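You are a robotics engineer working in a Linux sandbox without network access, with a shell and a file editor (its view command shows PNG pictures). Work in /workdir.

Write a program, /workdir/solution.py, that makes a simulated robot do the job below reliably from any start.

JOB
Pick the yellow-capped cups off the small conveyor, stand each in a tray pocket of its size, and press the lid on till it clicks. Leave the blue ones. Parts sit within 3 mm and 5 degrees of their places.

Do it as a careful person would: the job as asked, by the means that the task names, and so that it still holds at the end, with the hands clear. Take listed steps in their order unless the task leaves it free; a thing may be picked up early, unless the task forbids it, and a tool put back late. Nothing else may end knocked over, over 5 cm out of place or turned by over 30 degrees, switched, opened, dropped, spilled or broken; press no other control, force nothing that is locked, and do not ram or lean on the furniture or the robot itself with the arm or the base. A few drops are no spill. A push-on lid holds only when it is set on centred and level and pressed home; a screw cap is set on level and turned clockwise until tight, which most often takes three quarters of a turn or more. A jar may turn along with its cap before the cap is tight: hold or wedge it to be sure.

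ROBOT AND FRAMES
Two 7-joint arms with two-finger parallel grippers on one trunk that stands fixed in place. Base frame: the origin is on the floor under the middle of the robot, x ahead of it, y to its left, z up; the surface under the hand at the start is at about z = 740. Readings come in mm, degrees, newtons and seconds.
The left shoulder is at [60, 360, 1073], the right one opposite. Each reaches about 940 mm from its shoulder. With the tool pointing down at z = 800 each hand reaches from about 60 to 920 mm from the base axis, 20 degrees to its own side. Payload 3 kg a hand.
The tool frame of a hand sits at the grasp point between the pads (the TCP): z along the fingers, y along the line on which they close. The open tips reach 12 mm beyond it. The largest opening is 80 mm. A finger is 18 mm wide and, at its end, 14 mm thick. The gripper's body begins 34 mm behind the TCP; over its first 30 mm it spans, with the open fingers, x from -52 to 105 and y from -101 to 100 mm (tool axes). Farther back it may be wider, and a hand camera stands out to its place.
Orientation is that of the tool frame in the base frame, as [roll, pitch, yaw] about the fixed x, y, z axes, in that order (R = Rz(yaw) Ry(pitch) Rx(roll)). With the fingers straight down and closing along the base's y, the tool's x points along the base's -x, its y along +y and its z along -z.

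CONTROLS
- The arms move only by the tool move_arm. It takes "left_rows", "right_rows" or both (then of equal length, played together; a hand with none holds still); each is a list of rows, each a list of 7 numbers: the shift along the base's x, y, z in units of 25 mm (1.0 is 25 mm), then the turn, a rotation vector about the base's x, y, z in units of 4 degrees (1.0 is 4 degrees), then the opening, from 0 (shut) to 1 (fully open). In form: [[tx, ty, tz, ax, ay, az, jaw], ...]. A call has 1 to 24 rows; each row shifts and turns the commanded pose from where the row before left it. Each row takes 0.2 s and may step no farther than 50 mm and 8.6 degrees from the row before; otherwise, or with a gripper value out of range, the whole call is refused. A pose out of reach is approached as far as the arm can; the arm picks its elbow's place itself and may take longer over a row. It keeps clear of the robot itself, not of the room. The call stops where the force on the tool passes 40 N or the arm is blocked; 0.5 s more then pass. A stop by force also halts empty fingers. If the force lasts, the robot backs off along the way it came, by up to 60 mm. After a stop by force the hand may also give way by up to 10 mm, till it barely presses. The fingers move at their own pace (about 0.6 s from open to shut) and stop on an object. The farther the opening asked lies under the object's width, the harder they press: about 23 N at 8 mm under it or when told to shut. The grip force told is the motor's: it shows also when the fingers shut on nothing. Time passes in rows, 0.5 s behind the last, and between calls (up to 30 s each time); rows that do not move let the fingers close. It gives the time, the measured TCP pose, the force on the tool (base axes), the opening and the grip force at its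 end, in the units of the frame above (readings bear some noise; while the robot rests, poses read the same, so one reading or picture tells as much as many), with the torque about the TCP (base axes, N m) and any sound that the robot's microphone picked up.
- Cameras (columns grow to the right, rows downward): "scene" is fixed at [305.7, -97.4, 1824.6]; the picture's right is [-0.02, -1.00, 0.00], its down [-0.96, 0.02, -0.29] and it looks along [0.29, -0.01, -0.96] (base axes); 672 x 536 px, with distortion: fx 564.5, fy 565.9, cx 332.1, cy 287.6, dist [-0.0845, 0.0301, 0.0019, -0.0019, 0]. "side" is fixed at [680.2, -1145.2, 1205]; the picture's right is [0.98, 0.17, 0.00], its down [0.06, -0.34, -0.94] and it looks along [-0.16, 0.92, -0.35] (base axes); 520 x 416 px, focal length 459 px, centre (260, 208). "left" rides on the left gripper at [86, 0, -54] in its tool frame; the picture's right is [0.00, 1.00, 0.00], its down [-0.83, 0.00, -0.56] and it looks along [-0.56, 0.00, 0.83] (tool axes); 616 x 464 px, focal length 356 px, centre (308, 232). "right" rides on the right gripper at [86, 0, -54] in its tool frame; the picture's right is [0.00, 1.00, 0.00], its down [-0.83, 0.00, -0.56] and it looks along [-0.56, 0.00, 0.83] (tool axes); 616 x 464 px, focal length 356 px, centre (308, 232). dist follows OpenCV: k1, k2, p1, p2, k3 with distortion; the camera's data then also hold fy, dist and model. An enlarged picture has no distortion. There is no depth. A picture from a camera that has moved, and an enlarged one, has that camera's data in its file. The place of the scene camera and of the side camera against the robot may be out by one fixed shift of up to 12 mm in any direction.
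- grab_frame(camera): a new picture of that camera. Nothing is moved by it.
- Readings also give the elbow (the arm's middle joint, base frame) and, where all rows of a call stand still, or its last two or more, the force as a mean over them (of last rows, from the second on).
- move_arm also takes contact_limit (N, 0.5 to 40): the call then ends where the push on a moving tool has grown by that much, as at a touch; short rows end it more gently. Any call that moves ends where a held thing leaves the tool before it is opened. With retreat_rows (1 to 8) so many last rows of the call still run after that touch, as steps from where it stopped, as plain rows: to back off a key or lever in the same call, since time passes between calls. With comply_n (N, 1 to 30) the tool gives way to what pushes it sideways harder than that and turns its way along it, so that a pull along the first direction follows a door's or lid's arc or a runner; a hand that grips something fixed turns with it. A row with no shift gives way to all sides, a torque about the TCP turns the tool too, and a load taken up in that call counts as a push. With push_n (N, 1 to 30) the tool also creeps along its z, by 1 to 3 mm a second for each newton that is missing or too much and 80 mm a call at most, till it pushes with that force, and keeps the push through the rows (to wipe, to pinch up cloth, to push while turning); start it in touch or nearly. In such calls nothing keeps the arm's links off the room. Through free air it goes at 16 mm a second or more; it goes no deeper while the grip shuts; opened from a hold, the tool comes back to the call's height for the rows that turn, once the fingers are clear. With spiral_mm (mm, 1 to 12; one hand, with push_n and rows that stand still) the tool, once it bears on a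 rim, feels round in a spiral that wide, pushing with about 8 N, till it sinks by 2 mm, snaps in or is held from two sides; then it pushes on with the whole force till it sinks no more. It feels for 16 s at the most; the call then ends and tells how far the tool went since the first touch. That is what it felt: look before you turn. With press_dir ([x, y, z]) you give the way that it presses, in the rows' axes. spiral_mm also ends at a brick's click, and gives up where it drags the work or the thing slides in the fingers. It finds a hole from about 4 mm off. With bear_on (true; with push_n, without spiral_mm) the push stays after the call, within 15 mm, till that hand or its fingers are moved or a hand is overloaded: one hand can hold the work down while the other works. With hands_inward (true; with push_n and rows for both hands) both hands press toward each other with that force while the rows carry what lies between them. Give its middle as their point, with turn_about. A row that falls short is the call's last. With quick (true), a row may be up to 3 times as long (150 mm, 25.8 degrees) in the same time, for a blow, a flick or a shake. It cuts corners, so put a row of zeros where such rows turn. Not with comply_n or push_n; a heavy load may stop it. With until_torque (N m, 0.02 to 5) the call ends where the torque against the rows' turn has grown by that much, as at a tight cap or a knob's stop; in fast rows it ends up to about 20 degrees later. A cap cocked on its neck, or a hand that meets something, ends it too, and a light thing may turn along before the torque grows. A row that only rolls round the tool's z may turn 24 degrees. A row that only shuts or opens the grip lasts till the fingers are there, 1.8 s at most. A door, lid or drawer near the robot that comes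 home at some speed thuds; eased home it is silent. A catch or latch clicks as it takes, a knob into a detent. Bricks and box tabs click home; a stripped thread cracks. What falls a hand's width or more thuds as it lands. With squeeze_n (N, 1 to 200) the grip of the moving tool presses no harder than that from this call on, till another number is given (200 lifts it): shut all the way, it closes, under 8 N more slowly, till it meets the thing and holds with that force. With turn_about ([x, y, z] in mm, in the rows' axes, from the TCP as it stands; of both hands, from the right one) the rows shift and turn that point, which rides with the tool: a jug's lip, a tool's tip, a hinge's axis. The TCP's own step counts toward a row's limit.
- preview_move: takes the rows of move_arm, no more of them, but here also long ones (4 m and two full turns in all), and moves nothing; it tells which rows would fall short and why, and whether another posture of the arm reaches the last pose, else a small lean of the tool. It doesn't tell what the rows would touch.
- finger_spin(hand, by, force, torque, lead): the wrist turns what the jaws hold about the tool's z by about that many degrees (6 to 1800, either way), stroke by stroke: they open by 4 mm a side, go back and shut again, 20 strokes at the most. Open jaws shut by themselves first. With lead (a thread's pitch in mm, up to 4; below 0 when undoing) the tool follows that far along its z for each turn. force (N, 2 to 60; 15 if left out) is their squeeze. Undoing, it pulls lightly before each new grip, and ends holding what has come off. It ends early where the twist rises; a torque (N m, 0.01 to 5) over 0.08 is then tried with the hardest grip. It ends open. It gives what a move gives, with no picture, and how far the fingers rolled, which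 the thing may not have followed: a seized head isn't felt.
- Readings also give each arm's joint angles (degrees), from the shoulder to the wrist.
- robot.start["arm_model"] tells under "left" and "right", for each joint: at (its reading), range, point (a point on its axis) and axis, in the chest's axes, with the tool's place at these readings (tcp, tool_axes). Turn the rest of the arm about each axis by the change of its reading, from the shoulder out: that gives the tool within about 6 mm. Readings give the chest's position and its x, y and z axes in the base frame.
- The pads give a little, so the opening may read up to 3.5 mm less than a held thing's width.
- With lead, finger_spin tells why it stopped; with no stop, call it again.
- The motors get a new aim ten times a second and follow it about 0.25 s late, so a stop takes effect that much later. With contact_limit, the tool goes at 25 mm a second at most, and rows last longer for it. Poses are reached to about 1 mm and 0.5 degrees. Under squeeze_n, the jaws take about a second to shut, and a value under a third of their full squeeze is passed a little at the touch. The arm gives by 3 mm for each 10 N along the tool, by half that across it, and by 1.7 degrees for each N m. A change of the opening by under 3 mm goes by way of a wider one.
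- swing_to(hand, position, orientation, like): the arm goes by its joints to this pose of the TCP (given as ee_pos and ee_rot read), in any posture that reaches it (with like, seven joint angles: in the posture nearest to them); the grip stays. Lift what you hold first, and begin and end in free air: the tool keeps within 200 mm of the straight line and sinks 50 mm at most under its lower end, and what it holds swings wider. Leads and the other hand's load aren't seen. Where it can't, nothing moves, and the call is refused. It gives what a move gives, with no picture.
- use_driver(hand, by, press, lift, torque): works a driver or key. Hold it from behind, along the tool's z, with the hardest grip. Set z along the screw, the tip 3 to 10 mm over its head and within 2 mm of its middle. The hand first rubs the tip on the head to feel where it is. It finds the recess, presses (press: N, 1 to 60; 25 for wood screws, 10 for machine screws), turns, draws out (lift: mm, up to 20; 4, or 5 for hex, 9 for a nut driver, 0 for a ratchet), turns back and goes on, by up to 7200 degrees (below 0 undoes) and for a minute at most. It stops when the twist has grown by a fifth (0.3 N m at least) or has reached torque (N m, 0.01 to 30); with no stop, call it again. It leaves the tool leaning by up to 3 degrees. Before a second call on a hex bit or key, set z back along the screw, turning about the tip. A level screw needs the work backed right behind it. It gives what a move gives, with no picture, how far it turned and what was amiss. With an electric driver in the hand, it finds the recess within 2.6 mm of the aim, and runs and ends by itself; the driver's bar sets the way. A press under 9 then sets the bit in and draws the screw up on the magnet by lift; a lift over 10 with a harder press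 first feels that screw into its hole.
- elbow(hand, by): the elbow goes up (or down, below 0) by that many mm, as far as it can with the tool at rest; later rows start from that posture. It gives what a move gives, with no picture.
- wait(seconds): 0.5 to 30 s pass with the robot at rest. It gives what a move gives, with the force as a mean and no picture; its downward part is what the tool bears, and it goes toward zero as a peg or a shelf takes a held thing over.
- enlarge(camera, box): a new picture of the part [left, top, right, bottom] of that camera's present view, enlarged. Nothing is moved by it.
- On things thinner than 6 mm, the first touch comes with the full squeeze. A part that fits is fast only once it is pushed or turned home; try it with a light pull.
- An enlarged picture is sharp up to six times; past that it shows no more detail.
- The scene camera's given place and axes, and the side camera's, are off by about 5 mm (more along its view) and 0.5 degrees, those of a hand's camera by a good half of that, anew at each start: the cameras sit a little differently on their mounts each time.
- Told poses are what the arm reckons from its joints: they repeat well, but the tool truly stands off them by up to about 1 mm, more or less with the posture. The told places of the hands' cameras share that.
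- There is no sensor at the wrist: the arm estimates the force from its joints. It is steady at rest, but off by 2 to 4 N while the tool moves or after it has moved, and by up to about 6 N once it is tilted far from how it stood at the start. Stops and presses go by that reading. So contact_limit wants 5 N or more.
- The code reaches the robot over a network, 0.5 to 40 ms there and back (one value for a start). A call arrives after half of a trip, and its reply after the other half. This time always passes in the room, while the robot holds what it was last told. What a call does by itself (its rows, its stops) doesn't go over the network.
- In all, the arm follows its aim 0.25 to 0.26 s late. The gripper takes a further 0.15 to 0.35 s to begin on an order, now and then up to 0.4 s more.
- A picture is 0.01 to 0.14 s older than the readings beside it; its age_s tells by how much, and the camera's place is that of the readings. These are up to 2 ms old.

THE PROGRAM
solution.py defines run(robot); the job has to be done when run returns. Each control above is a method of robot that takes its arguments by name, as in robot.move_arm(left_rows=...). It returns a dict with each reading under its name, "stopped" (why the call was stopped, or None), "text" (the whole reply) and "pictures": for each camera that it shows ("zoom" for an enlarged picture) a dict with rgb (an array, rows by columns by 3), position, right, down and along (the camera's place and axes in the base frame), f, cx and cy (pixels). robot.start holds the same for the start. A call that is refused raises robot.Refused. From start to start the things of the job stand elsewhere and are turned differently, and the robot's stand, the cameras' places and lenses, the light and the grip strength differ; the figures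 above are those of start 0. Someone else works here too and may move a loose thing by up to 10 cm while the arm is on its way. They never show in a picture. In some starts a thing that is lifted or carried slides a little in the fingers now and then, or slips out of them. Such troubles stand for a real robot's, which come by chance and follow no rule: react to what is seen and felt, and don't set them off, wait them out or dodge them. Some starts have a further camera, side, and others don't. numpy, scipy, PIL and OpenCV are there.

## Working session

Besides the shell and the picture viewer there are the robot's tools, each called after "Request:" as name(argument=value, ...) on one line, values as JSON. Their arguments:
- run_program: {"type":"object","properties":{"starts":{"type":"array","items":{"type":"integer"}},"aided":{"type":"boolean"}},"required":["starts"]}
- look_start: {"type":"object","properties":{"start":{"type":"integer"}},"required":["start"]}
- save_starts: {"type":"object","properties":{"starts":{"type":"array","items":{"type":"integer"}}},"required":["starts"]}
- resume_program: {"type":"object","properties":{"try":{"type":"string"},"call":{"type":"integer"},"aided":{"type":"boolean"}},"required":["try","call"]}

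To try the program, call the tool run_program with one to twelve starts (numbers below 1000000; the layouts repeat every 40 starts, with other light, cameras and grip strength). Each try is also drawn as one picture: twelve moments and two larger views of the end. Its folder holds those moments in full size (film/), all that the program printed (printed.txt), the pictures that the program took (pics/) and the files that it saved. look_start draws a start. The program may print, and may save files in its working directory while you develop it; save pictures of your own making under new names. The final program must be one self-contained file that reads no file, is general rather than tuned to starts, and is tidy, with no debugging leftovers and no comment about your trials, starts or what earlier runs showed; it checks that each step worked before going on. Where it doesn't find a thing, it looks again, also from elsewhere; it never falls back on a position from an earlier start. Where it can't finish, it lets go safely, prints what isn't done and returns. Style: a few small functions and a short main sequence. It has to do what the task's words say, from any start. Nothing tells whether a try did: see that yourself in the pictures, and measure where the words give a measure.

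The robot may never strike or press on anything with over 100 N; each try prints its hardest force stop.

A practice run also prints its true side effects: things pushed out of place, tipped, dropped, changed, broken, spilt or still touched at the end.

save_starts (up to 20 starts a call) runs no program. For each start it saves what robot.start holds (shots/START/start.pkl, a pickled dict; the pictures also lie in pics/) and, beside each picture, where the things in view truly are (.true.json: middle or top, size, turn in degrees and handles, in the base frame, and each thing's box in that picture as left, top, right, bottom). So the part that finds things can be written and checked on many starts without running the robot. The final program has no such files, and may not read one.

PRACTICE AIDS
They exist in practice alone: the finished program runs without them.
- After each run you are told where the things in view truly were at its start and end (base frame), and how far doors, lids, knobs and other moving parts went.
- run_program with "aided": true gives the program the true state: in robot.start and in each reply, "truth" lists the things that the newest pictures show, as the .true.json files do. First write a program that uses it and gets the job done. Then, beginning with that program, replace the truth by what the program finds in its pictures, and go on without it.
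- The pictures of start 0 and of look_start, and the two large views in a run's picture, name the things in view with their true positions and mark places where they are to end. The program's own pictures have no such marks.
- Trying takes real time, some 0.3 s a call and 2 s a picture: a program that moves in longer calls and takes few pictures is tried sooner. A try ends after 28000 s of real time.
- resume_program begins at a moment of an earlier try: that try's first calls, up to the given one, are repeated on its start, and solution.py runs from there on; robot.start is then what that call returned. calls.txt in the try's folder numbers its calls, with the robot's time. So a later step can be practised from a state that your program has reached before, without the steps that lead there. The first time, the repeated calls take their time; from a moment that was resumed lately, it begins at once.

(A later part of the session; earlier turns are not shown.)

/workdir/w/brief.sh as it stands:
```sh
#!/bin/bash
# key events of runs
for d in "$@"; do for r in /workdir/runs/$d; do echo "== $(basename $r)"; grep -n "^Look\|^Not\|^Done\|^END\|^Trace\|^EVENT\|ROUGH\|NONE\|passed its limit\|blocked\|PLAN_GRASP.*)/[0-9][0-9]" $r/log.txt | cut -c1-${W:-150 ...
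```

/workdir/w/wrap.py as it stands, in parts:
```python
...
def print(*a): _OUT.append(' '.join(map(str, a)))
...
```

Request:
run_program(starts=[64,65,66,67,68,69,80,81,82,83,84,99], aided=true)

```text
start 64: the program ran to its end; ended at 384 s after 215 calls; force stops 0; side effects: none; picture: runs/025_start64/film.png
truly, at the start (base frame, mm): large yellow-capped cup middle [794.0, 208.0, 828.0], turned -88.0 degrees; large yellow-capped cup middle [822.0, -191.0, 828.0], turned -16.0 degrees; medium yellow-capped cup middle [819.0, 138.0, 823.0], turned -31.0 degrees; medium yellow-capped cup middle [805.0, 17.0, 823.0], turned 27.0 degrees; medium yellow-capped cup middle [759.0, -239.0, 825.0], turned 7.0 degrees; medium yellow-capped cup middle [797.0, -425.0, 823.0], turned -117.0 degrees; small yellow-capped cup middle [772.0, -61.0, 819.0], turned -153.0 degrees; small yellow-capped cup middle [764.0, -167.0, 819.0], turned 103.0 degrees; clear lid middle [538.0, 214.0, 783.0], turned -146.0 degrees; large blue-capped cup middle [807.0, -310.0, 828.0], turned -50.0 degrees; black pocket tray middle [615.0, -120.0, 749.0], turned -90.0 degrees; small blue-capped cup middle [797.0, -115.0, 819.0], turned -70.0 degrees; medium blue-capped cup middle [799.0, 80.0, 823.0], turned -90.0 degrees
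truly, at the end (base frame, mm): large yellow-capped cup middle [591.0, -34.0, 776.0], turned -93.0 degrees; large yellow-capped cup middle [650.0, -35.0, 776.0], turned -16.0 degrees; medium yellow-capped cup middle [591.0, -153.0, 771.0], turned -23.0 degrees; medium yellow-capped cup middle [649.0, -153.0, 771.0], turned 32.0 degrees; medium yellow-capped cup middle [589.0, -94.0, 771.0], turned 9.0 degrees; medium yellow-capped cup middle [651.0, -96.0, 771.0], turned -167.0 degrees; small yellow-capped cup middle [590.0, -210.0, 767.0], turned -122.0 degrees; small yellow-capped cup middle [650.0, -210.0, 767.0], turned 71.0 degrees; clear lid middle [616.0, -121.0, 789.0], turned -90.0 degrees; scrap tray middle [620.0, -810.0, 757.0], turned -90.0 degrees
Done: the cups are packed and the lid has clicked.
END t 384.0 calls 215 pics 44

start 65: the program ran to its end; ended at 349 s after 211 calls; force stops 0; side effects: none; picture: runs/025_start65/film.png
truly, at the start (base frame, mm): large yellow-capped cup middle [767.0, 204.0, 828.0], turned -111.0 degrees; large yellow-capped cup middle [729.0, -190.0, 828.0], turned -53.0 degrees; medium yellow-capped cup middle [701.0, 244.0, 826.0], turned -153.0 degrees; medium yellow-capped cup middle [736.0, 34.0, 823.0], turned 27.0 degrees; medium yellow-capped cup middle [751.0, -125.0, 823.0], turned 61.0 degrees; medium yellow-capped cup middle [749.0, -355.0, 823.0], turned -93.0 degrees; small yellow-capped cup middle [701.0, -38.0, 821.0], turned -94.0 degrees; small yellow-capped cup middle [728.0, -449.0, 819.0], turned -132.0 degrees; clear lid middle [453.0, 294.0, 783.0], turned -60.0 degrees; large blue-capped cup middle [757.0, -260.0, 828.0], turned -50.0 degrees; small blue-capped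 cup middle [747.0, -65.0, 819.0], turned -70.0 degrees; black pocket tray middle [565.0, -70.0, 749.0], turned -90.0 degrees; medium blue-capped cup middle [749.0, 130.0, 823.0], turned -90.0 degrees; cup kit leaflet middle [938.0, -84.0, 873.0], turned -87.0 degrees
truly, at the end (base frame, mm): large yellow-capped cup middle [599.0, 17.0, 776.0], turned -110.0 degrees; large yellow-capped cup middle [541.0, 17.0, 776.0], turned -48.0 degrees; medium yellow-capped cup middle [540.0, -101.0, 771.0], turned -146.0 degrees; medium yellow-capped cup middle [600.0, -103.0, 771.0], turned 22.0 degrees; medium yellow-capped cup middle [540.0, -43.0, 771.0], turned 106.0 degrees; medium yellow-capped cup middle [600.0, -45.0, 771.0], turned -143.0 degrees; small yellow-capped cup middle [541.0, -159.0, 767.0], turned -49.0 degrees; small yellow-capped cup middle [600.0, -157.0, 767.0], turned -102.0 degrees; clear lid middle [566.0, -70.0, 789.0], turned -90.0 degrees; scrap tray middle [570.0, -760.0, 757.0], turned -90.0 degrees
Done: the cups are packed and the lid has clicked.
END t 348.8 calls 211 pics 44

start 66: the program ran to its end; ended at 350 s after 226 calls; force stops 0; side effects: none; picture: runs/025_start66/film.png
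truly, at the start (base frame, mm): large yellow-capped cup middle [710.0, 174.0, 830.0], turned -122.0 degrees; large yellow-capped cup middle [725.0, -523.0, 828.0], turned -177.0 degrees; medium yellow-capped cup middle [729.0, 99.0, 823.0], turned -47.0 degrees; medium yellow-capped cup middle [752.0, -112.0, 823.0], turned -5.0 degrees; medium yellow-capped cup middle [760.0, -244.0, 823.0], turned -46.0 degrees; medium yellow-capped cup middle [732.0, -447.0, 823.0], turned 91.0 degrees; small yellow-capped cup middle [750.0, -27.0, 819.0], turned -32.0 degrees; small yellow-capped cup middle [784.0, -523.0, 820.0], turned 126.0 degrees; clear lid middle [388.0, 195.0, 783.0], turned -119.0 degrees; black pocket tray middle [565.0, -170.0, 749.0], turned -90.0 degrees; medium blue-capped cup middle [749.0, 30.0, 823.0], turned -90.0 degrees; small blue-capped cup middle [747.0, -165.0, 819.0], turned -70.0 degrees; large blue-capped cup middle [757.0, -360.0, 828.0], turned -50.0 degrees
truly, at the end (base frame, mm): large yellow-capped cup middle [601.0, -83.0, 776.0], turned -76.0 degrees; large yellow-capped cup middle [541.0, -82.0, 776.0], turned -172.0 degrees; medium yellow-capped cup middle [541.0, -203.0, 771.0], turned -47.0 degrees; medium yellow-capped cup middle [601.0, -203.0, 771.0], turned -5.0 degrees; medium yellow-capped cup middle [601.0, -145.0, 771.0], turned -56.0 degrees; medium yellow-capped cup middle [542.0, -145.0, 771.0], turned 96.0 degrees; small yellow-capped cup middle [601.0, -259.0, 767.0], turned -15.0 degrees; small yellow-capped cup middle [541.0, -259.0, 767.0], turned 158.0 degrees; clear lid middle [566.0, -171.0, 789.0], turned -90.0 degrees; scrap tray middle [570.0, -860.0, 757.0], turned -90.0 degrees
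Done: the cups are packed and the lid has clicked.
END t 350.0 calls 226 pics 46

start 67: the program ran to its end; ended at 377 s after 211 calls; force stops 0; side effects: none; picture: runs/025_start67/film.png
truly, at the start (base frame, mm): large yellow-capped cup middle [805.0, 169.0, 828.0], turned -88.0 degrees; large yellow-capped cup middle [778.0, -260.0, 828.0], turned -48.0 degrees; medium yellow-capped cup middle [799.0, 96.0, 823.0], turned -18.0 degrees; medium yellow-capped cup middle [793.0, -40.0, 823.0], turned 141.0 degrees; medium yellow-capped cup middle [824.0, -452.0, 823.0], turned -80.0 degrees; medium yellow-capped cup middle [870.0, -537.0, 826.0], turned 163.0 degrees; small yellow-capped cup middle [786.0, -104.0, 819.0], turned 102.0 degrees; small yellow-capped cup middle [807.0, -511.0, 819.0], turned -60.0 degrees; clear lid middle [546.0, 190.0, 783.0], turned 149.0 degrees; medium blue-capped cup middle [799.0, 30.0, 823.0], turned -90.0 degrees; scrap tray middle [620.0, -860.0, 757.0], turned -90.0 degrees; small blue-capped cup middle [797.0, -165.0, 819.0], turned -70.0 degrees
truly, at the end (base frame, mm): large yellow-capped cup middle [648.0, -81.0, 776.0], turned -118.0 degrees; large yellow-capped cup middle [590.0, -81.0, 776.0], turned -47.0 degrees; medium yellow-capped cup middle [589.0, -200.0, 771.0], turned -20.0 degrees; medium yellow-capped cup middle [649.0, -201.0, 771.0], turned 137.0 degrees; medium yellow-capped cup middle [589.0, -142.0, 771.0], turned -11.0 degrees; medium yellow-capped cup middle [648.0, -143.0, 771.0], turned 171.0 degrees; small yellow-capped cup middle [649.0, -257.0, 767.0], turned 71.0 degrees; small yellow-capped cup middle [589.0, -256.0, 767.0], turned -23.0 degrees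; clear lid middle [615.0, -169.0, 789.0], turned 90.0 degrees
Done: the cups are packed and the lid has clicked.
END t 377.5 calls 211 pics 43

start 68: the program ran to its end; ended at 353 s after 219 calls; force stops 0; side effects: none; picture: runs/025_start68/film.png
truly, at the start (base frame, mm): large yellow-capped cup middle [761.0, 132.0, 828.0], turned -152.0 degrees; large yellow-capped cup middle [773.0, -344.0, 828.0], turned -86.0 degrees; medium yellow-capped cup middle [741.0, 59.0, 823.0], turned -36.0 degrees; medium yellow-capped cup middle [751.0, -121.0, 823.0], turned 47.0 degrees; medium yellow-capped cup middle [766.0, -280.0, 823.0], turned 60.0 degrees; medium yellow-capped cup middle [718.0, -485.0, 823.0], turned -4.0 degrees; small yellow-capped cup middle [703.0, -295.0, 821.0], turned 57.0 degrees; small yellow-capped cup middle [732.0, -539.0, 819.0], turned 116.0 degrees; clear lid middle [540.0, 126.0, 783.0], turned 130.0 degrees; black pocket tray middle [565.0, -220.0, 749.0], turned -90.0 degrees; small blue-capped cup middle [747.0, -215.0, 819.0], turned -70.0 degrees; large blue-capped cup middle [757.0, -410.0, 828.0], turned -50.0 degrees; medium blue-capped cup middle [749.0, -20.0, 823.0], turned -90.0 degrees; cup kit leaflet middle [927.0, -203.0, 873.0], turned -89.0 degrees
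truly, at the end (base frame, mm): large yellow-capped cup middle [598.0, -132.0, 776.0], turned -120.0 degrees; large yellow-capped cup middle [538.0, -132.0, 776.0], turned -81.0 degrees; medium yellow-capped cup middle [537.0, -192.0, 771.0], turned -106.0 degrees; medium yellow-capped cup middle [598.0, -251.0, 771.0], turned 48.0 degrees; medium yellow-capped cup middle [539.0, -250.0, 771.0], turned 89.0 degrees; medium yellow-capped cup middle [598.0, -193.0, 771.0], turned -18.0 degrees; small yellow-capped cup middle [539.0, -307.0, 767.0], turned 55.0 degrees; small yellow-capped cup middle [599.0, -307.0, 767.0], turned 116.0 degrees; clear lid middle [564.0, -219.0, 789.0], turned 90.0 degrees
Done: the cups are packed and the lid has clicked.
END t 352.8 calls 219 pics 46

start 69: the program ran to its end; ended at 374 s after 221 calls; force stops 0; side effects: none; picture: runs/025_start69/film.png
truly, at the start (base frame, mm): large yellow-capped cup middle [814.0, 166.0, 828.0], turned -93.0 degrees; large yellow-capped cup middle [787.0, -230.0, 828.0], turned -149.0 degrees; medium yellow-capped cup middle [776.0, 90.0, 823.0], turned -12.0 degrees; medium yellow-capped cup middle [833.0, 86.0, 825.0], turned -97.0 degrees; medium yellow-capped cup middle [834.0, -298.0, 825.0], turned 175.0 degrees; medium yellow-capped cup middle [791.0, -471.0, 823.0], turned -96.0 degrees; small yellow-capped cup middle [756.0, -106.0, 820.0], turned 99.0 degrees; small yellow-capped cup middle [789.0, -534.0, 819.0], turned 170.0 degrees; clear lid middle [491.0, 227.0, 783.0], turned 42.0 degrees; scrap tray middle [620.0, -860.0, 757.0], turned -90.0 degrees; clear filter bowl middle [605.0, -1060.0, 820.0], turned -90.0 degrees; element middle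 [605.0, -1060.0, 819.0], turned -90.0 degrees; medium blue-capped cup middle [799.0, 30.0, 823.0], turned -90.0 degrees
truly, at the end (base frame, mm): large yellow-capped cup middle [649.0, -82.0, 776.0], turned -118.0 degrees; large yellow-capped cup middle [590.0, -82.0, 776.0], turned -147.0 degrees; medium yellow-capped cup middle [590.0, -144.0, 771.0], turned -86.0 degrees; medium yellow-capped cup middle [591.0, -202.0, 771.0], turned -139.0 degrees; medium yellow-capped cup middle [650.0, -144.0, 771.0], turned 116.0 degrees; medium yellow-capped cup middle [650.0, -202.0, 771.0], turned -91.0 degrees; small yellow-capped cup middle [591.0, -258.0, 767.0], turned 103.0 degrees; small yellow-capped cup middle [651.0, -256.0, 767.0], turned 172.0 degrees; clear lid middle [616.0, -169.0, 789.0], turned 90.0 degrees
Done: the cups are packed and the lid has clicked.
END t 373.8 calls 221 pics 46

start 80: the program ran to its end; ended at 455 s after 272 calls; force stops 0; side effects: none; picture: runs/025_start80/film.png
truly, at the start (base frame, mm): large yellow-capped cup middle [777.0, 129.0, 828.0], turned -73.0 degrees; large yellow-capped cup middle [779.0, -340.0, 828.0], turned -53.0 degrees; medium yellow-capped cup middle [792.0, 55.0, 823.0], turned 25.0 degrees; medium yellow-capped cup middle [785.0, -144.0, 823.0], turned 65.0 degrees; medium yellow-capped cup middle [809.0, -275.0, 823.0], turned 58.0 degrees; medium yellow-capped cup middle [851.0, -591.0, 826.0], turned 78.0 degrees; small yellow-capped cup middle [705.0, -159.0, 752.0], turned -57.0 degrees; small yellow-capped cup middle [798.0, -557.0, 819.0], turned 170.0 degrees; clear lid middle [448.0, 98.0, 783.0], turned -168.0 degrees; black pocket tray middle [615.0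, -220.0, 749.0], turned -90.0 degrees; medium blue-capped cup middle [799.0, -20.0, 823.0], turned -90.0 degrees; small blue-capped cup middle [797.0, -215.0, 819.0], turned -70.0 degrees; large blue-capped cup middle [807.0, -410.0, 828.0], turned -50.0 degrees
truly, at the end (base frame, mm): large yellow-capped cup middle [591.0, -132.0, 776.0], turned -120.0 degrees; large yellow-capped cup middle [650.0, -132.0, 776.0], turned -58.0 degrees; medium yellow-capped cup middle [590.0, -193.0, 771.0], turned -36.0 degrees; medium yellow-capped cup middle [650.0, -250.0, 771.0], turned 65.0 degrees; medium yellow-capped cup middle [590.0, -250.0, 771.0], turned 92.0 degrees; medium yellow-capped cup middle [651.0, -192.0, 771.0], turned 133.0 degrees; small yellow-capped cup middle [651.0, -306.0, 767.0], turned 118.0 degrees; small yellow-capped cup middle [591.0, -307.0, 767.0], turned -160.0 degrees; clear lid middle [616.0, -219.0, 789.0], turned -90.0 degrees
Done: the cups are packed and the lid has clicked.
END t 454.6 calls 272 pics 65

start 81: the program ran to its end; ended at 365 s after 215 calls; force stops 0; side effects: none; picture: runs/025_start81/film.png
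truly, at the start (base frame, mm): large yellow-capped cup middle [758.0, 272.0, 828.0], turned -91.0 degrees; large yellow-capped cup middle [729.0, -190.0, 828.0], turned -53.0 degrees; medium yellow-capped cup middle [756.0, 206.0, 823.0], turned -15.0 degrees; medium yellow-capped cup middle [761.0, 72.0, 823.0], turned 20.0 degrees; medium yellow-capped cup middle [742.0, -1.0, 823.0], turned 79.0 degrees; medium yellow-capped cup middle [761.0, -335.0, 823.0], turned 72.0 degrees; small yellow-capped cup middle [708.0, -122.0, 819.0], turned -47.0 degrees; small yellow-capped cup middle [766.0, -125.0, 819.0], turned 163.0 degrees; clear lid middle [541.0, 185.0, 783.0], turned -173.0 degrees; large blue-capped cup middle [757.0, -260.0, 828.0], turned -50.0 degrees; small blue-capped cup middle [747.0, -65.0, 819.0], turned -70.0 degrees; black pocket tray middle [565.0, -70.0, 749.0], turned -90.0 degrees; medium blue-capped cup middle [749.0, 130.0, 823.0], turned -90.0 degrees; cup kit leaflet middle [934.0, 4.0, 873.0], turned -84.0 degrees
truly, at the end (base frame, mm): large yellow-capped cup middle [537.0, 17.0, 776.0], turned -105.0 degrees; large yellow-capped cup middle [598.0, 16.0, 776.0], turned -63.0 degrees; medium yellow-capped cup middle [539.0, -103.0, 771.0], turned -15.0 degrees; medium yellow-capped cup middle [598.0, -104.0, 771.0], turned 21.0 degrees; medium yellow-capped cup middle [537.0, -47.0, 771.0], turned 3.0 degrees; medium yellow-capped cup middle [598.0, -46.0, 771.0], turned 71.0 degrees; small yellow-capped cup middle [598.0, -160.0, 767.0], turned -47.0 degrees; small yellow-capped cup middle [537.0, -159.0, 767.0], turned 172.0 degrees; clear lid middle [564.0, -72.0, 789.0], turned 90.0 degrees; scrap tray middle [570.0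, -760.0, 757.0], turned -90.0 degrees
Done: the cups are packed and the lid has clicked.
END t 365.1 calls 215 pics 44

start 82: the program ran to its end; ended at 356 s after 212 calls; force stops 0; side effects: none; picture: runs/025_start82/film.png
truly, at the start (base frame, mm): large yellow-capped cup middle [747.0, 144.0, 828.0], turned -7.0 degrees; large yellow-capped cup middle [729.0, -240.0, 828.0], turned -53.0 degrees; medium yellow-capped cup middle [737.0, -55.0, 823.0], turned -106.0 degrees; medium yellow-capped cup middle [720.0, 10.0, 823.0], turned 149.0 degrees; medium yellow-capped cup middle [746.0, -174.0, 823.0], turned 62.0 degrees; medium yellow-capped cup middle [792.0, -472.0, 826.0], turned -149.0 degrees; small yellow-capped cup middle [787.0, 2.0, 821.0], turned -1.0 degrees; small yellow-capped cup middle [726.0, -424.0, 819.0], turned 0.0 degrees; clear lid middle [531.0, 259.0, 783.0], turned -131.0 degrees; large blue-capped cup middle [757.0, -310.0, 828.0], turned -50.0 degrees; small blue-capped cup middle [747.0, -115.0, 819.0], turned -70.0 degrees; black pocket tray middle [565.0, -120.0, 749.0], turned -90.0 degrees; medium blue-capped cup middle [749.0, 80.0, 823.0], turned -90.0 degrees
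truly, at the end (base frame, mm): large yellow-capped cup middle [601.0, -33.0, 776.0], turned -8.0 degrees; large yellow-capped cup middle [542.0, -32.0, 776.0], turned -53.0 degrees; medium yellow-capped cup middle [601.0, -151.0, 771.0], turned -102.0 degrees; medium yellow-capped cup middle [542.0, -152.0, 771.0], turned 149.0 degrees; medium yellow-capped cup middle [541.0, -94.0, 771.0], turned 97.0 degrees; medium yellow-capped cup middle [601.0, -93.0, 771.0], turned -176.0 degrees; small yellow-capped cup middle [541.0, -208.0, 767.0], turned 36.0 degrees; small yellow-capped cup middle [600.0, -207.0, 767.0], turned 30.0 degrees; clear lid middle [566.0, -120.0, 789.0], turned -90.0 degrees; scrap tray middle [570.0, -810.0, 757.0], turned -90.0 degrees
Done: the cups are packed and the lid has clicked.
END t 355.9 calls 212 pics 44

start 83: the program ran to its end; ended at 488 s after 308 calls; force stops 0; side effects: none; picture: runs/025_start83/film.png
truly, at the start (base frame, mm): large yellow-capped cup middle [712.0, 169.0, 830.0], turned -166.0 degrees; large yellow-capped cup middle [729.0, -290.0, 828.0], turned -53.0 degrees; medium yellow-capped cup middle [724.0, 101.0, 823.0], turned -22.0 degrees; medium yellow-capped cup middle [788.0, -31.0, 826.0], turned 165.0 degrees; medium yellow-capped cup middle [759.0, -225.0, 823.0], turned 58.0 degrees; medium yellow-capped cup middle [728.0, -494.0, 823.0], turned 90.0 degrees; small yellow-capped cup middle [727.0, -77.0, 819.0], turned 128.0 degrees; small yellow-capped cup middle [700.0, -352.0, 821.0], turned -83.0 degrees; clear lid middle [425.0, 126.0, 783.0], turned -20.0 degrees; large blue-capped cup middle [757.0, -360.0, 828.0], turned -50.0 degrees; black pocket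 tray middle [565.0, -170.0, 749.0], turned -90.0 degrees; small blue-capped cup middle [747.0, -165.0, 819.0], turned -70.0 degrees; medium blue-capped cup middle [749.0, 30.0, 823.0], turned -90.0 degrees
truly, at the end (base frame, mm): large yellow-capped cup middle [597.0, -81.0, 776.0], turned 161.0 degrees; large yellow-capped cup middle [537.0, -81.0, 776.0], turned -53.0 degrees; medium yellow-capped cup middle [538.0, -201.0, 771.0], turned -22.0 degrees; medium yellow-capped cup middle [597.0, -200.0, 771.0], turned 168.0 degrees; medium yellow-capped cup middle [597.0, -143.0, 771.0], turned 28.0 degrees; medium yellow-capped cup middle [539.0, -143.0, 771.0], turned -122.0 degrees; small yellow-capped cup middle [537.0, -256.0, 767.0], turned 128.0 degrees; small yellow-capped cup middle [596.0, -257.0, 767.0], turned -112.0 degrees; clear lid middle [563.0, -169.0, 789.0], turned -90.0 degrees; scrap tray middle [570.0, -860.0, 757.0], turned -90.0 degrees
Done: the cups are packed and the lid has clicked.
END t 488.0 calls 308 pics 71

start 84: the program ran to its end; ended at 385 s after 233 calls; force stops 0; side effects: none; picture: runs/025_start84/film.png
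truly, at the start (base frame, mm): large yellow-capped cup middle [755.0, 168.0, 828.0], turned -88.0 degrees; large yellow-capped cup middle [729.0, -290.0, 828.0], turned -53.0 degrees; medium yellow-capped cup middle [753.0, 105.0, 823.0], turned 24.0 degrees; medium yellow-capped cup middle [717.0, -88.0, 823.0], turned 71.0 degrees; medium yellow-capped cup middle [759.0, -225.0, 823.0], turned 58.0 degrees; medium yellow-capped cup middle [749.0, -431.0, 823.0], turned -121.0 degrees; small yellow-capped cup middle [772.0, -102.0, 819.0], turned -122.0 degrees; small yellow-capped cup middle [715.0, -538.0, 819.0], turned -95.0 degrees; clear lid middle [525.0, 121.0, 783.0], turned 178.0 degrees; medium blue-capped cup middle [749.0, 30.0, 823.0], turned -90.0 degrees; large blue-capped cup middle [757.0, -360.0, 828.0], turned -50.0 degrees; small blue-capped cup middle [747.0, -165.0, 819.0], turned -70.0 degrees; black pocket tray middle [565.0, -170.0, 749.0], turned -90.0 degrees
truly, at the end (base frame, mm): large yellow-capped cup middle [540.0, -82.0, 776.0], turned -101.0 degrees; large yellow-capped cup middle [598.0, -82.0, 776.0], turned -52.0 degrees; medium yellow-capped cup middle [540.0, -202.0, 771.0], turned 25.0 degrees; medium yellow-capped cup middle [599.0, -200.0, 771.0], turned 76.0 degrees; medium yellow-capped cup middle [599.0, -144.0, 771.0], turned 1.0 degrees; medium yellow-capped cup middle [540.0, -144.0, 771.0], turned -105.0 degrees; small yellow-capped cup middle [541.0, -258.0, 767.0], turned -94.0 degrees; small yellow-capped cup middle [601.0, -256.0, 767.0], turned -101.0 degrees; clear lid middle [565.0, -169.0, 789.0], turned 90.0 degrees; scrap tray middle [570.0, -860.0, 757.0], turned -90.0 degrees
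Done: the cups are packed and the lid has clicked.
END t 385.4 calls 233 pics 46

start 99: the program ran to its end; ended at 415 s after 259 calls; force stops 0; side effects: none; picture: runs/025_start99/film.png
truly, at the start (base frame, mm): large yellow-capped cup middle [768.0, 174.0, 828.0], turned -112.0 degrees; large yellow-capped cup middle [729.0, -290.0, 828.0], turned -53.0 degrees; medium yellow-capped cup middle [724.0, 91.0, 823.0], turned -18.0 degrees; medium yellow-capped cup middle [786.0, 99.0, 825.0], turned -53.0 degrees; medium yellow-capped cup middle [759.0, -225.0, 823.0], turned 58.0 degrees; medium yellow-capped cup middle [834.0, -541.0, 823.0], turned -10.0 degrees; small yellow-capped cup middle [713.0, -88.0, 819.0], turned -163.0 degrees; small yellow-capped cup middle [761.0, -632.0, 752.0], turned -121.0 degrees; clear lid middle [473.0, 170.0, 783.0], turned 112.0 degrees; small blue-capped cup middle [747.0, -165.0, 819.0], turned -70.0 degrees; large blue-capped cup middle [757.0, -360.0, 828.0], turned -50.0 degrees; black pocket tray middle [565.0, -170.0, 749.0], turned -90.0 degrees; medium blue-capped cup middle [749.0, 30.0, 823.0], turned -90.0 degrees; cup kit leaflet middle [940.0, -163.0, 873.0], turned -96.0 degrees
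truly, at the end (base frame, mm): large yellow-capped cup middle [541.0, -83.0, 776.0], turned -77.0 degrees; large yellow-capped cup middle [601.0, -82.0, 776.0], turned -60.0 degrees; medium yellow-capped cup middle [541.0, -202.0, 771.0], turned -18.0 degrees; medium yellow-capped cup middle [541.0, -144.0, 771.0], turned -130.0 degrees; medium yellow-capped cup middle [601.0, -202.0, 771.0], turned 57.0 degrees; medium yellow-capped cup middle [601.0, -145.0, 771.0], turned -30.0 degrees; small yellow-capped cup middle [601.0, -259.0, 767.0], turned -162.0 degrees; small yellow-capped cup middle [540.0, -258.0, 767.0], turned 157.0 degrees; clear lid middle [566.0, -170.0, 789.0], turned 90.0 degrees; scrap tray middle [570.0, -860.0, 757.0], turned -90.0 degrees
Done: the cups are packed and the lid has clicked.
END t 415.4 calls 259 pics 54
```

```bash
cd /workdir; W=135 w/brief.sh '025*' | grep -v "PLAN_GRASP.*lean 0\|Done\|END"
```

```text
== 025_start64
== 025_start65
== 025_start66
205:EVENT slide large yellow-capped cup [ 45.1  15.5 118.7] tilt 0 t 287.7
207:Looking again: what the hand held has slipped out.
243:EVENT slide clear lid [ 0.5 -0.3  3.1] tilt 0 t 333.2
== 025_start67
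115:PLAN_GRASP y36(787,-40,827)/11 az 5 right yaw 15 lean 15 at [1.3 0.  4.9] op 40 [true medium y d=[-5.2 -0.3  5.6] tilt 0 yaw 141.0]
156:PLAN_GRASP y36(866,-537,829)/13 az -8 right yaw -8 lean 25 at [ 2.2 -0.   4.7] op 40 [true medium y d=[-3.4  0.2  4.3] tilt 8 yaw 1
== 025_start68
140:Looking again: a cup is not as it was seen before.
237:EVENT slide clear lid [-0.9 -0.6  6.1] tilt 0 t 336.5
== 025_start69
139:Looking again: a cup is not as it was seen before.
== 025_start80
91:PLAN_GRASP y28(703,-159,758)/100 az -179 right yaw 181 lean 55 at [-0.3 -0.   6.6] op 33 [true small ye d=[-3.  -0.4  5.5] tilt 97 y
95:PLAN_GRASP y28(707,-159,752)/98 az -178 right yaw 2 lean -75 at [-2.7  0.   5.3] op 33 [true small ye d=[ 0.4  0.3 -0. ] tilt 97 yaw
291:Looking again: what the hand held has slipped out.
== 025_start81
== 025_start82
== 025_start83
77:EVENT slide large yellow-capped cup [ 53.5 -29.1  84.8] tilt 0 t 109.2
79:Looking again: what the hand held has slipped out.
171:EVENT slide medium yellow-capped cup [ 16.   21.3 128.6] tilt 0 t 246.8
173:Looking again: what the hand held has slipped out.
174:EVENT moved medium yellow-capped cup [394.0, -654.0, 755.0] [488.0, -591.0, 755.0] tilt 97 t 248.7
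225:PLAN_GRASP y36(494,-595,756)/105 az 158 right yaw -22 lean -75 at [-2.1  0.   1.2] op 40 [true medium y d=[ 2.8 -6.6  0.9] tilt 97 
229:PLAN_GRASP y36(490,-589,755)/98 az 152 right yaw -28 lean -65 at [-1.4 -0.   2.4] op 40 [true medium y d=[-1.4 -0.   0.2] tilt 97 y
334:Looking again: what the hand held has slipped out.
== 025_start84
165:EVENT slide medium yellow-capped cup [0.1 5.1 4.1] tilt 1 t 243.0
== 025_start99
44:PLAN_GRASP y28(761,-632,752)/103 az 114 right yaw 114 lean 110 at [ 4.7 -0.   1.7] op 33 [true small ye d=[-0.8  1.1 -0.1] tilt 97 y
48:PLAN_GRASP y28(760,-633,753)/95 az 120 right yaw 121 lean 95 at [4.6 0.  6. ] op 33 [true small ye d=[-1.9  0.6  0.4] tilt 97 yaw -1
64:PLAN_GRASP y28(404,-292,752)/95 az 119 right yaw 119 lean 40 at [-1.3 -0.   6.5] op 33 [true small ye d=[-0.9  0.6  0.2] tilt 97 yaw
68:PLAN_GRASP y28(403,-293,752)/95 az 119 right yaw 119 lean 40 at [-0.9 -0.   6.2] op 33 [true small ye d=[-1.2 -0.3  0.3] tilt 97 yaw
94:Looking again: a cup is not as it was seen before.
```

```bash
cd /workdir; sed -n 286,305p runs/025_start80/log.txt | cut -c1-200; echo; sed -n 329,348p runs/025_start83/log.txt | cut -c1-200; python3 - <<'EOF'
import ast,re
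s=open('/workdir/w/sol.py').read()
names=set()
for n in ast.walk(ast.parse(s)):
    if isinstance(n,(ast.FunctionDef,ast.ClassDef)): names.add(n.name)
    if isinstance(n,ast.Name) and isinstance(n.ctx,ast.Store): names.add(n.id)
    if isinstance(n,ast.alias): names.add(n.asname or n.name)
    if isinstance(n,ast.Attribute) and isinstance(n.ctx,ast.Store): names.add(n.attr)
print('unused',[k for k in names if len(re.findall(r'\b'+k+r'\b',s))<2])
print('longest',sorted(((n.end_lineno-n.lineno+1,n.name) for n in ast.walk(ast.parse(s)) if isinstance(n,ast.FunctionDef)),reverse=True)[:5])
print(re.findall(r'.*(?:truth|open\(|pickle|print\().*',s))
EOF
```

```text
   seen  | loose 0 missing 0 lid [449.   98.7 740. ] 11.7
  #247 t411 r 1  [449.1, 98.1, 899.8] [179.9, 0.0, -167.9] F [2.8, 1.5, 0.6] op 39.5  
  #248 t414 r 3 {'contact_limit': 8} [448.7, 99.0, 821.2] [179.9, 0.0, -168.5] F [1.6, -1.1, -0.4] op 39.5  
  #249 t416 r 1  [448.8, 99.2, 821.0] [-180.0, 0.1, -168.4] F [0.3, -2.1, 1.0] op 17.8  
  #250 t416 r 1  [448.7, 98.7, 850.5] [179.9, 0.0, -168.5] F [1.9, 0.8, 0.2] op 0.0  
Looking again: what the hand held has slipped out.
  #251 t418 r 5  [448.8, 98.8, 850.5] [179.9, 0.0, -168.5] F [3.1, 0.1, -0.2] op 14.9  
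  #252 t419 r 2  [448.5, 98.4, 899.9] [179.9, 0.0, -168.5] F [2.8, -0.4, -1.9] op 14.9  
  #253 t420 r 3  [366.5, 99.0, 965.5] [179.9, 0.0, 179.9] F [2.5, 0.3, -1.5] op 79.8  
  #254 PIC 60 recover
   seen  | loose 0 missing 0 lid [445.6 103.6 740. ] 10.0
  #255 t423 r 10  [572.6, -218.5, 911.3] [179.9, -0.3, -180.0] F [1.1, -2.0, -1.5] op 79.8  
  #256 PIC 61 inspect_tray
FIT_TRAY [ 615.7 -218.8  740. ] -0.14  (0.1s)
   seen b28(795,-215,818)/5 | loose 0 missing 0 lid [445.6 103.6 740. ] 10.0
  #257 t426 r 9  [425.4, 101.2, 918.6] [-179.7, 0.2, -170.2] F [3.2, -1.0, 0.1] op 79.8  
  #258 PIC 62 pick_lid
   seen  | loose 0 missing 0 lid [445.5 103.6 740. ] 10.0
  #259 t428 r 1  [445.2, 103.4, 900.0] [-179.9, 0.2, -170.2] F [2.6, -2.3, -0.7] op 39.7  
  #260 t432 r 3 {'contact_limit': 8} [445.2, 103.0, 820.4] [-180.0, -0.1, -169.8] F [1.3, -1.0, 1.9] op 39.7  

   seen  | loose 0 missing 0 lid [424.1 126.7 740. ] 160.2
  #283 t438 r 1  [424.0, 127.2, 899.8] [179.9, -0.2, -19.8] F [0.0, -0.7, -0.1] op 40.1  
  #284 t442 r 3 {'contact_limit': 8} [424.2, 126.9, 820.3] [179.9, 0.4, -19.9] F [0.3, -2.0, 0.8] op 40.1  
  #285 t443 r 1  [424.2, 126.8, 820.4] [180.0, 0.4, -19.9] F [-0.1, -0.7, -0.4] op 17.9  
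  #286 t444 r 1  [424.3, 126.6, 852.0] [179.9, -0.1, -20.0] F [1.0, -0.8, 0.5] op 0.0  
Looking again: what the hand held has slipped out.
  #287 t446 r 5  [424.1, 126.8, 851.1] [179.9, -0.1, -19.9] F [0.5, 0.0, -1.1] op 15.0  
  #288 t447 r 2  [424.1, 127.1, 900.3] [179.9, -0.1, -19.9] F [0.4, 0.0, -0.2] op 15.0  
  #289 t451 r 20  [342.5, 124.1, 964.1] [180.0, 0.2, -179.3] F [0.0, -0.7, -1.0] op 80.0  
  #290 PIC 66 recover
   seen  | loose 0 missing 0 lid [421.5 126.5 740. ] 159.2
  #291 t455 r 9  [518.2, -167.7, 911.6] [179.8, -0.2, -179.5] F [-0.2, -1.5, -0.8] op 80.0  
  #292 PIC 67 inspect_tray
FIT_TRAY [ 563.  -168.6  740. ] 0.25  (0.1s)
   seen b28(744,-163,818)/5 | loose 0 missing 0 lid [421.5 126.5 740. ] 159.2
  #293 t460 r 20  [440.2, 117.5, 917.8] [179.9, -0.1, -20.9] F [1.7, -1.7, -0.9] op 80.0  
  #294 PIC 68 pick_lid
   seen  | loose 0 missing 0 lid [423.7 125.8 740. ] 159.0
  #295 t462 r 1  [423.4, 126.1, 900.0] [180.0, -0.1, -21.0] F [-0.2, -0.3, 1.5] op 40.1  
  #296 t465 r 3 {'contact_limit': 8} [423.9, 126.3, 820.7] [180.0, -0.1, -21.0] F [0.9, -0.2, 1.7] op 40.1  
unused ['run']
longest [(26, 'find_fixture'), (24, 'seat_cup'), (24, 'fit_cup'), (21, 'update'), (19, 'survey')]
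['            print(f"Looking again: {setback}.")', '        print("Done: the cups are packed and the lid has clicked.")', '        print(f"Not done: {reason}. The lid is not pressed on. Cups still to pack: {cell.missing()}.")']
```

```bash
cd /workdir; cp w/sol.py solution.py; OMP_NUM_THREADS=1 python3 -c "import solution; print('ok')"; wc -l solution.py; md5sum solution.py; tail -16 solution.py
```

```text
ok
1069 solution.py
db3faa81217c8c8008ace0e84730b9fa  solution.py
            step = recover if cell.conveyor else survey
    raise Setback("too many steps were needed")


def run(robot):
    cell = Cell(robot)
    try:
        work(cell)
        print("Done: the cups are packed and the lid has clicked.")
    except (Setback, robot.Refused) as reason:
        print(f"Not done: {reason}. The lid is not pressed on. Cups still to pack: {cell.missing()}.")
    with suppress(Setback, robot.Refused):
        if cell.arm.load:
            put_down(cell)
    with suppress(Setback, robot.Refused):
        cell.arm.park()
```

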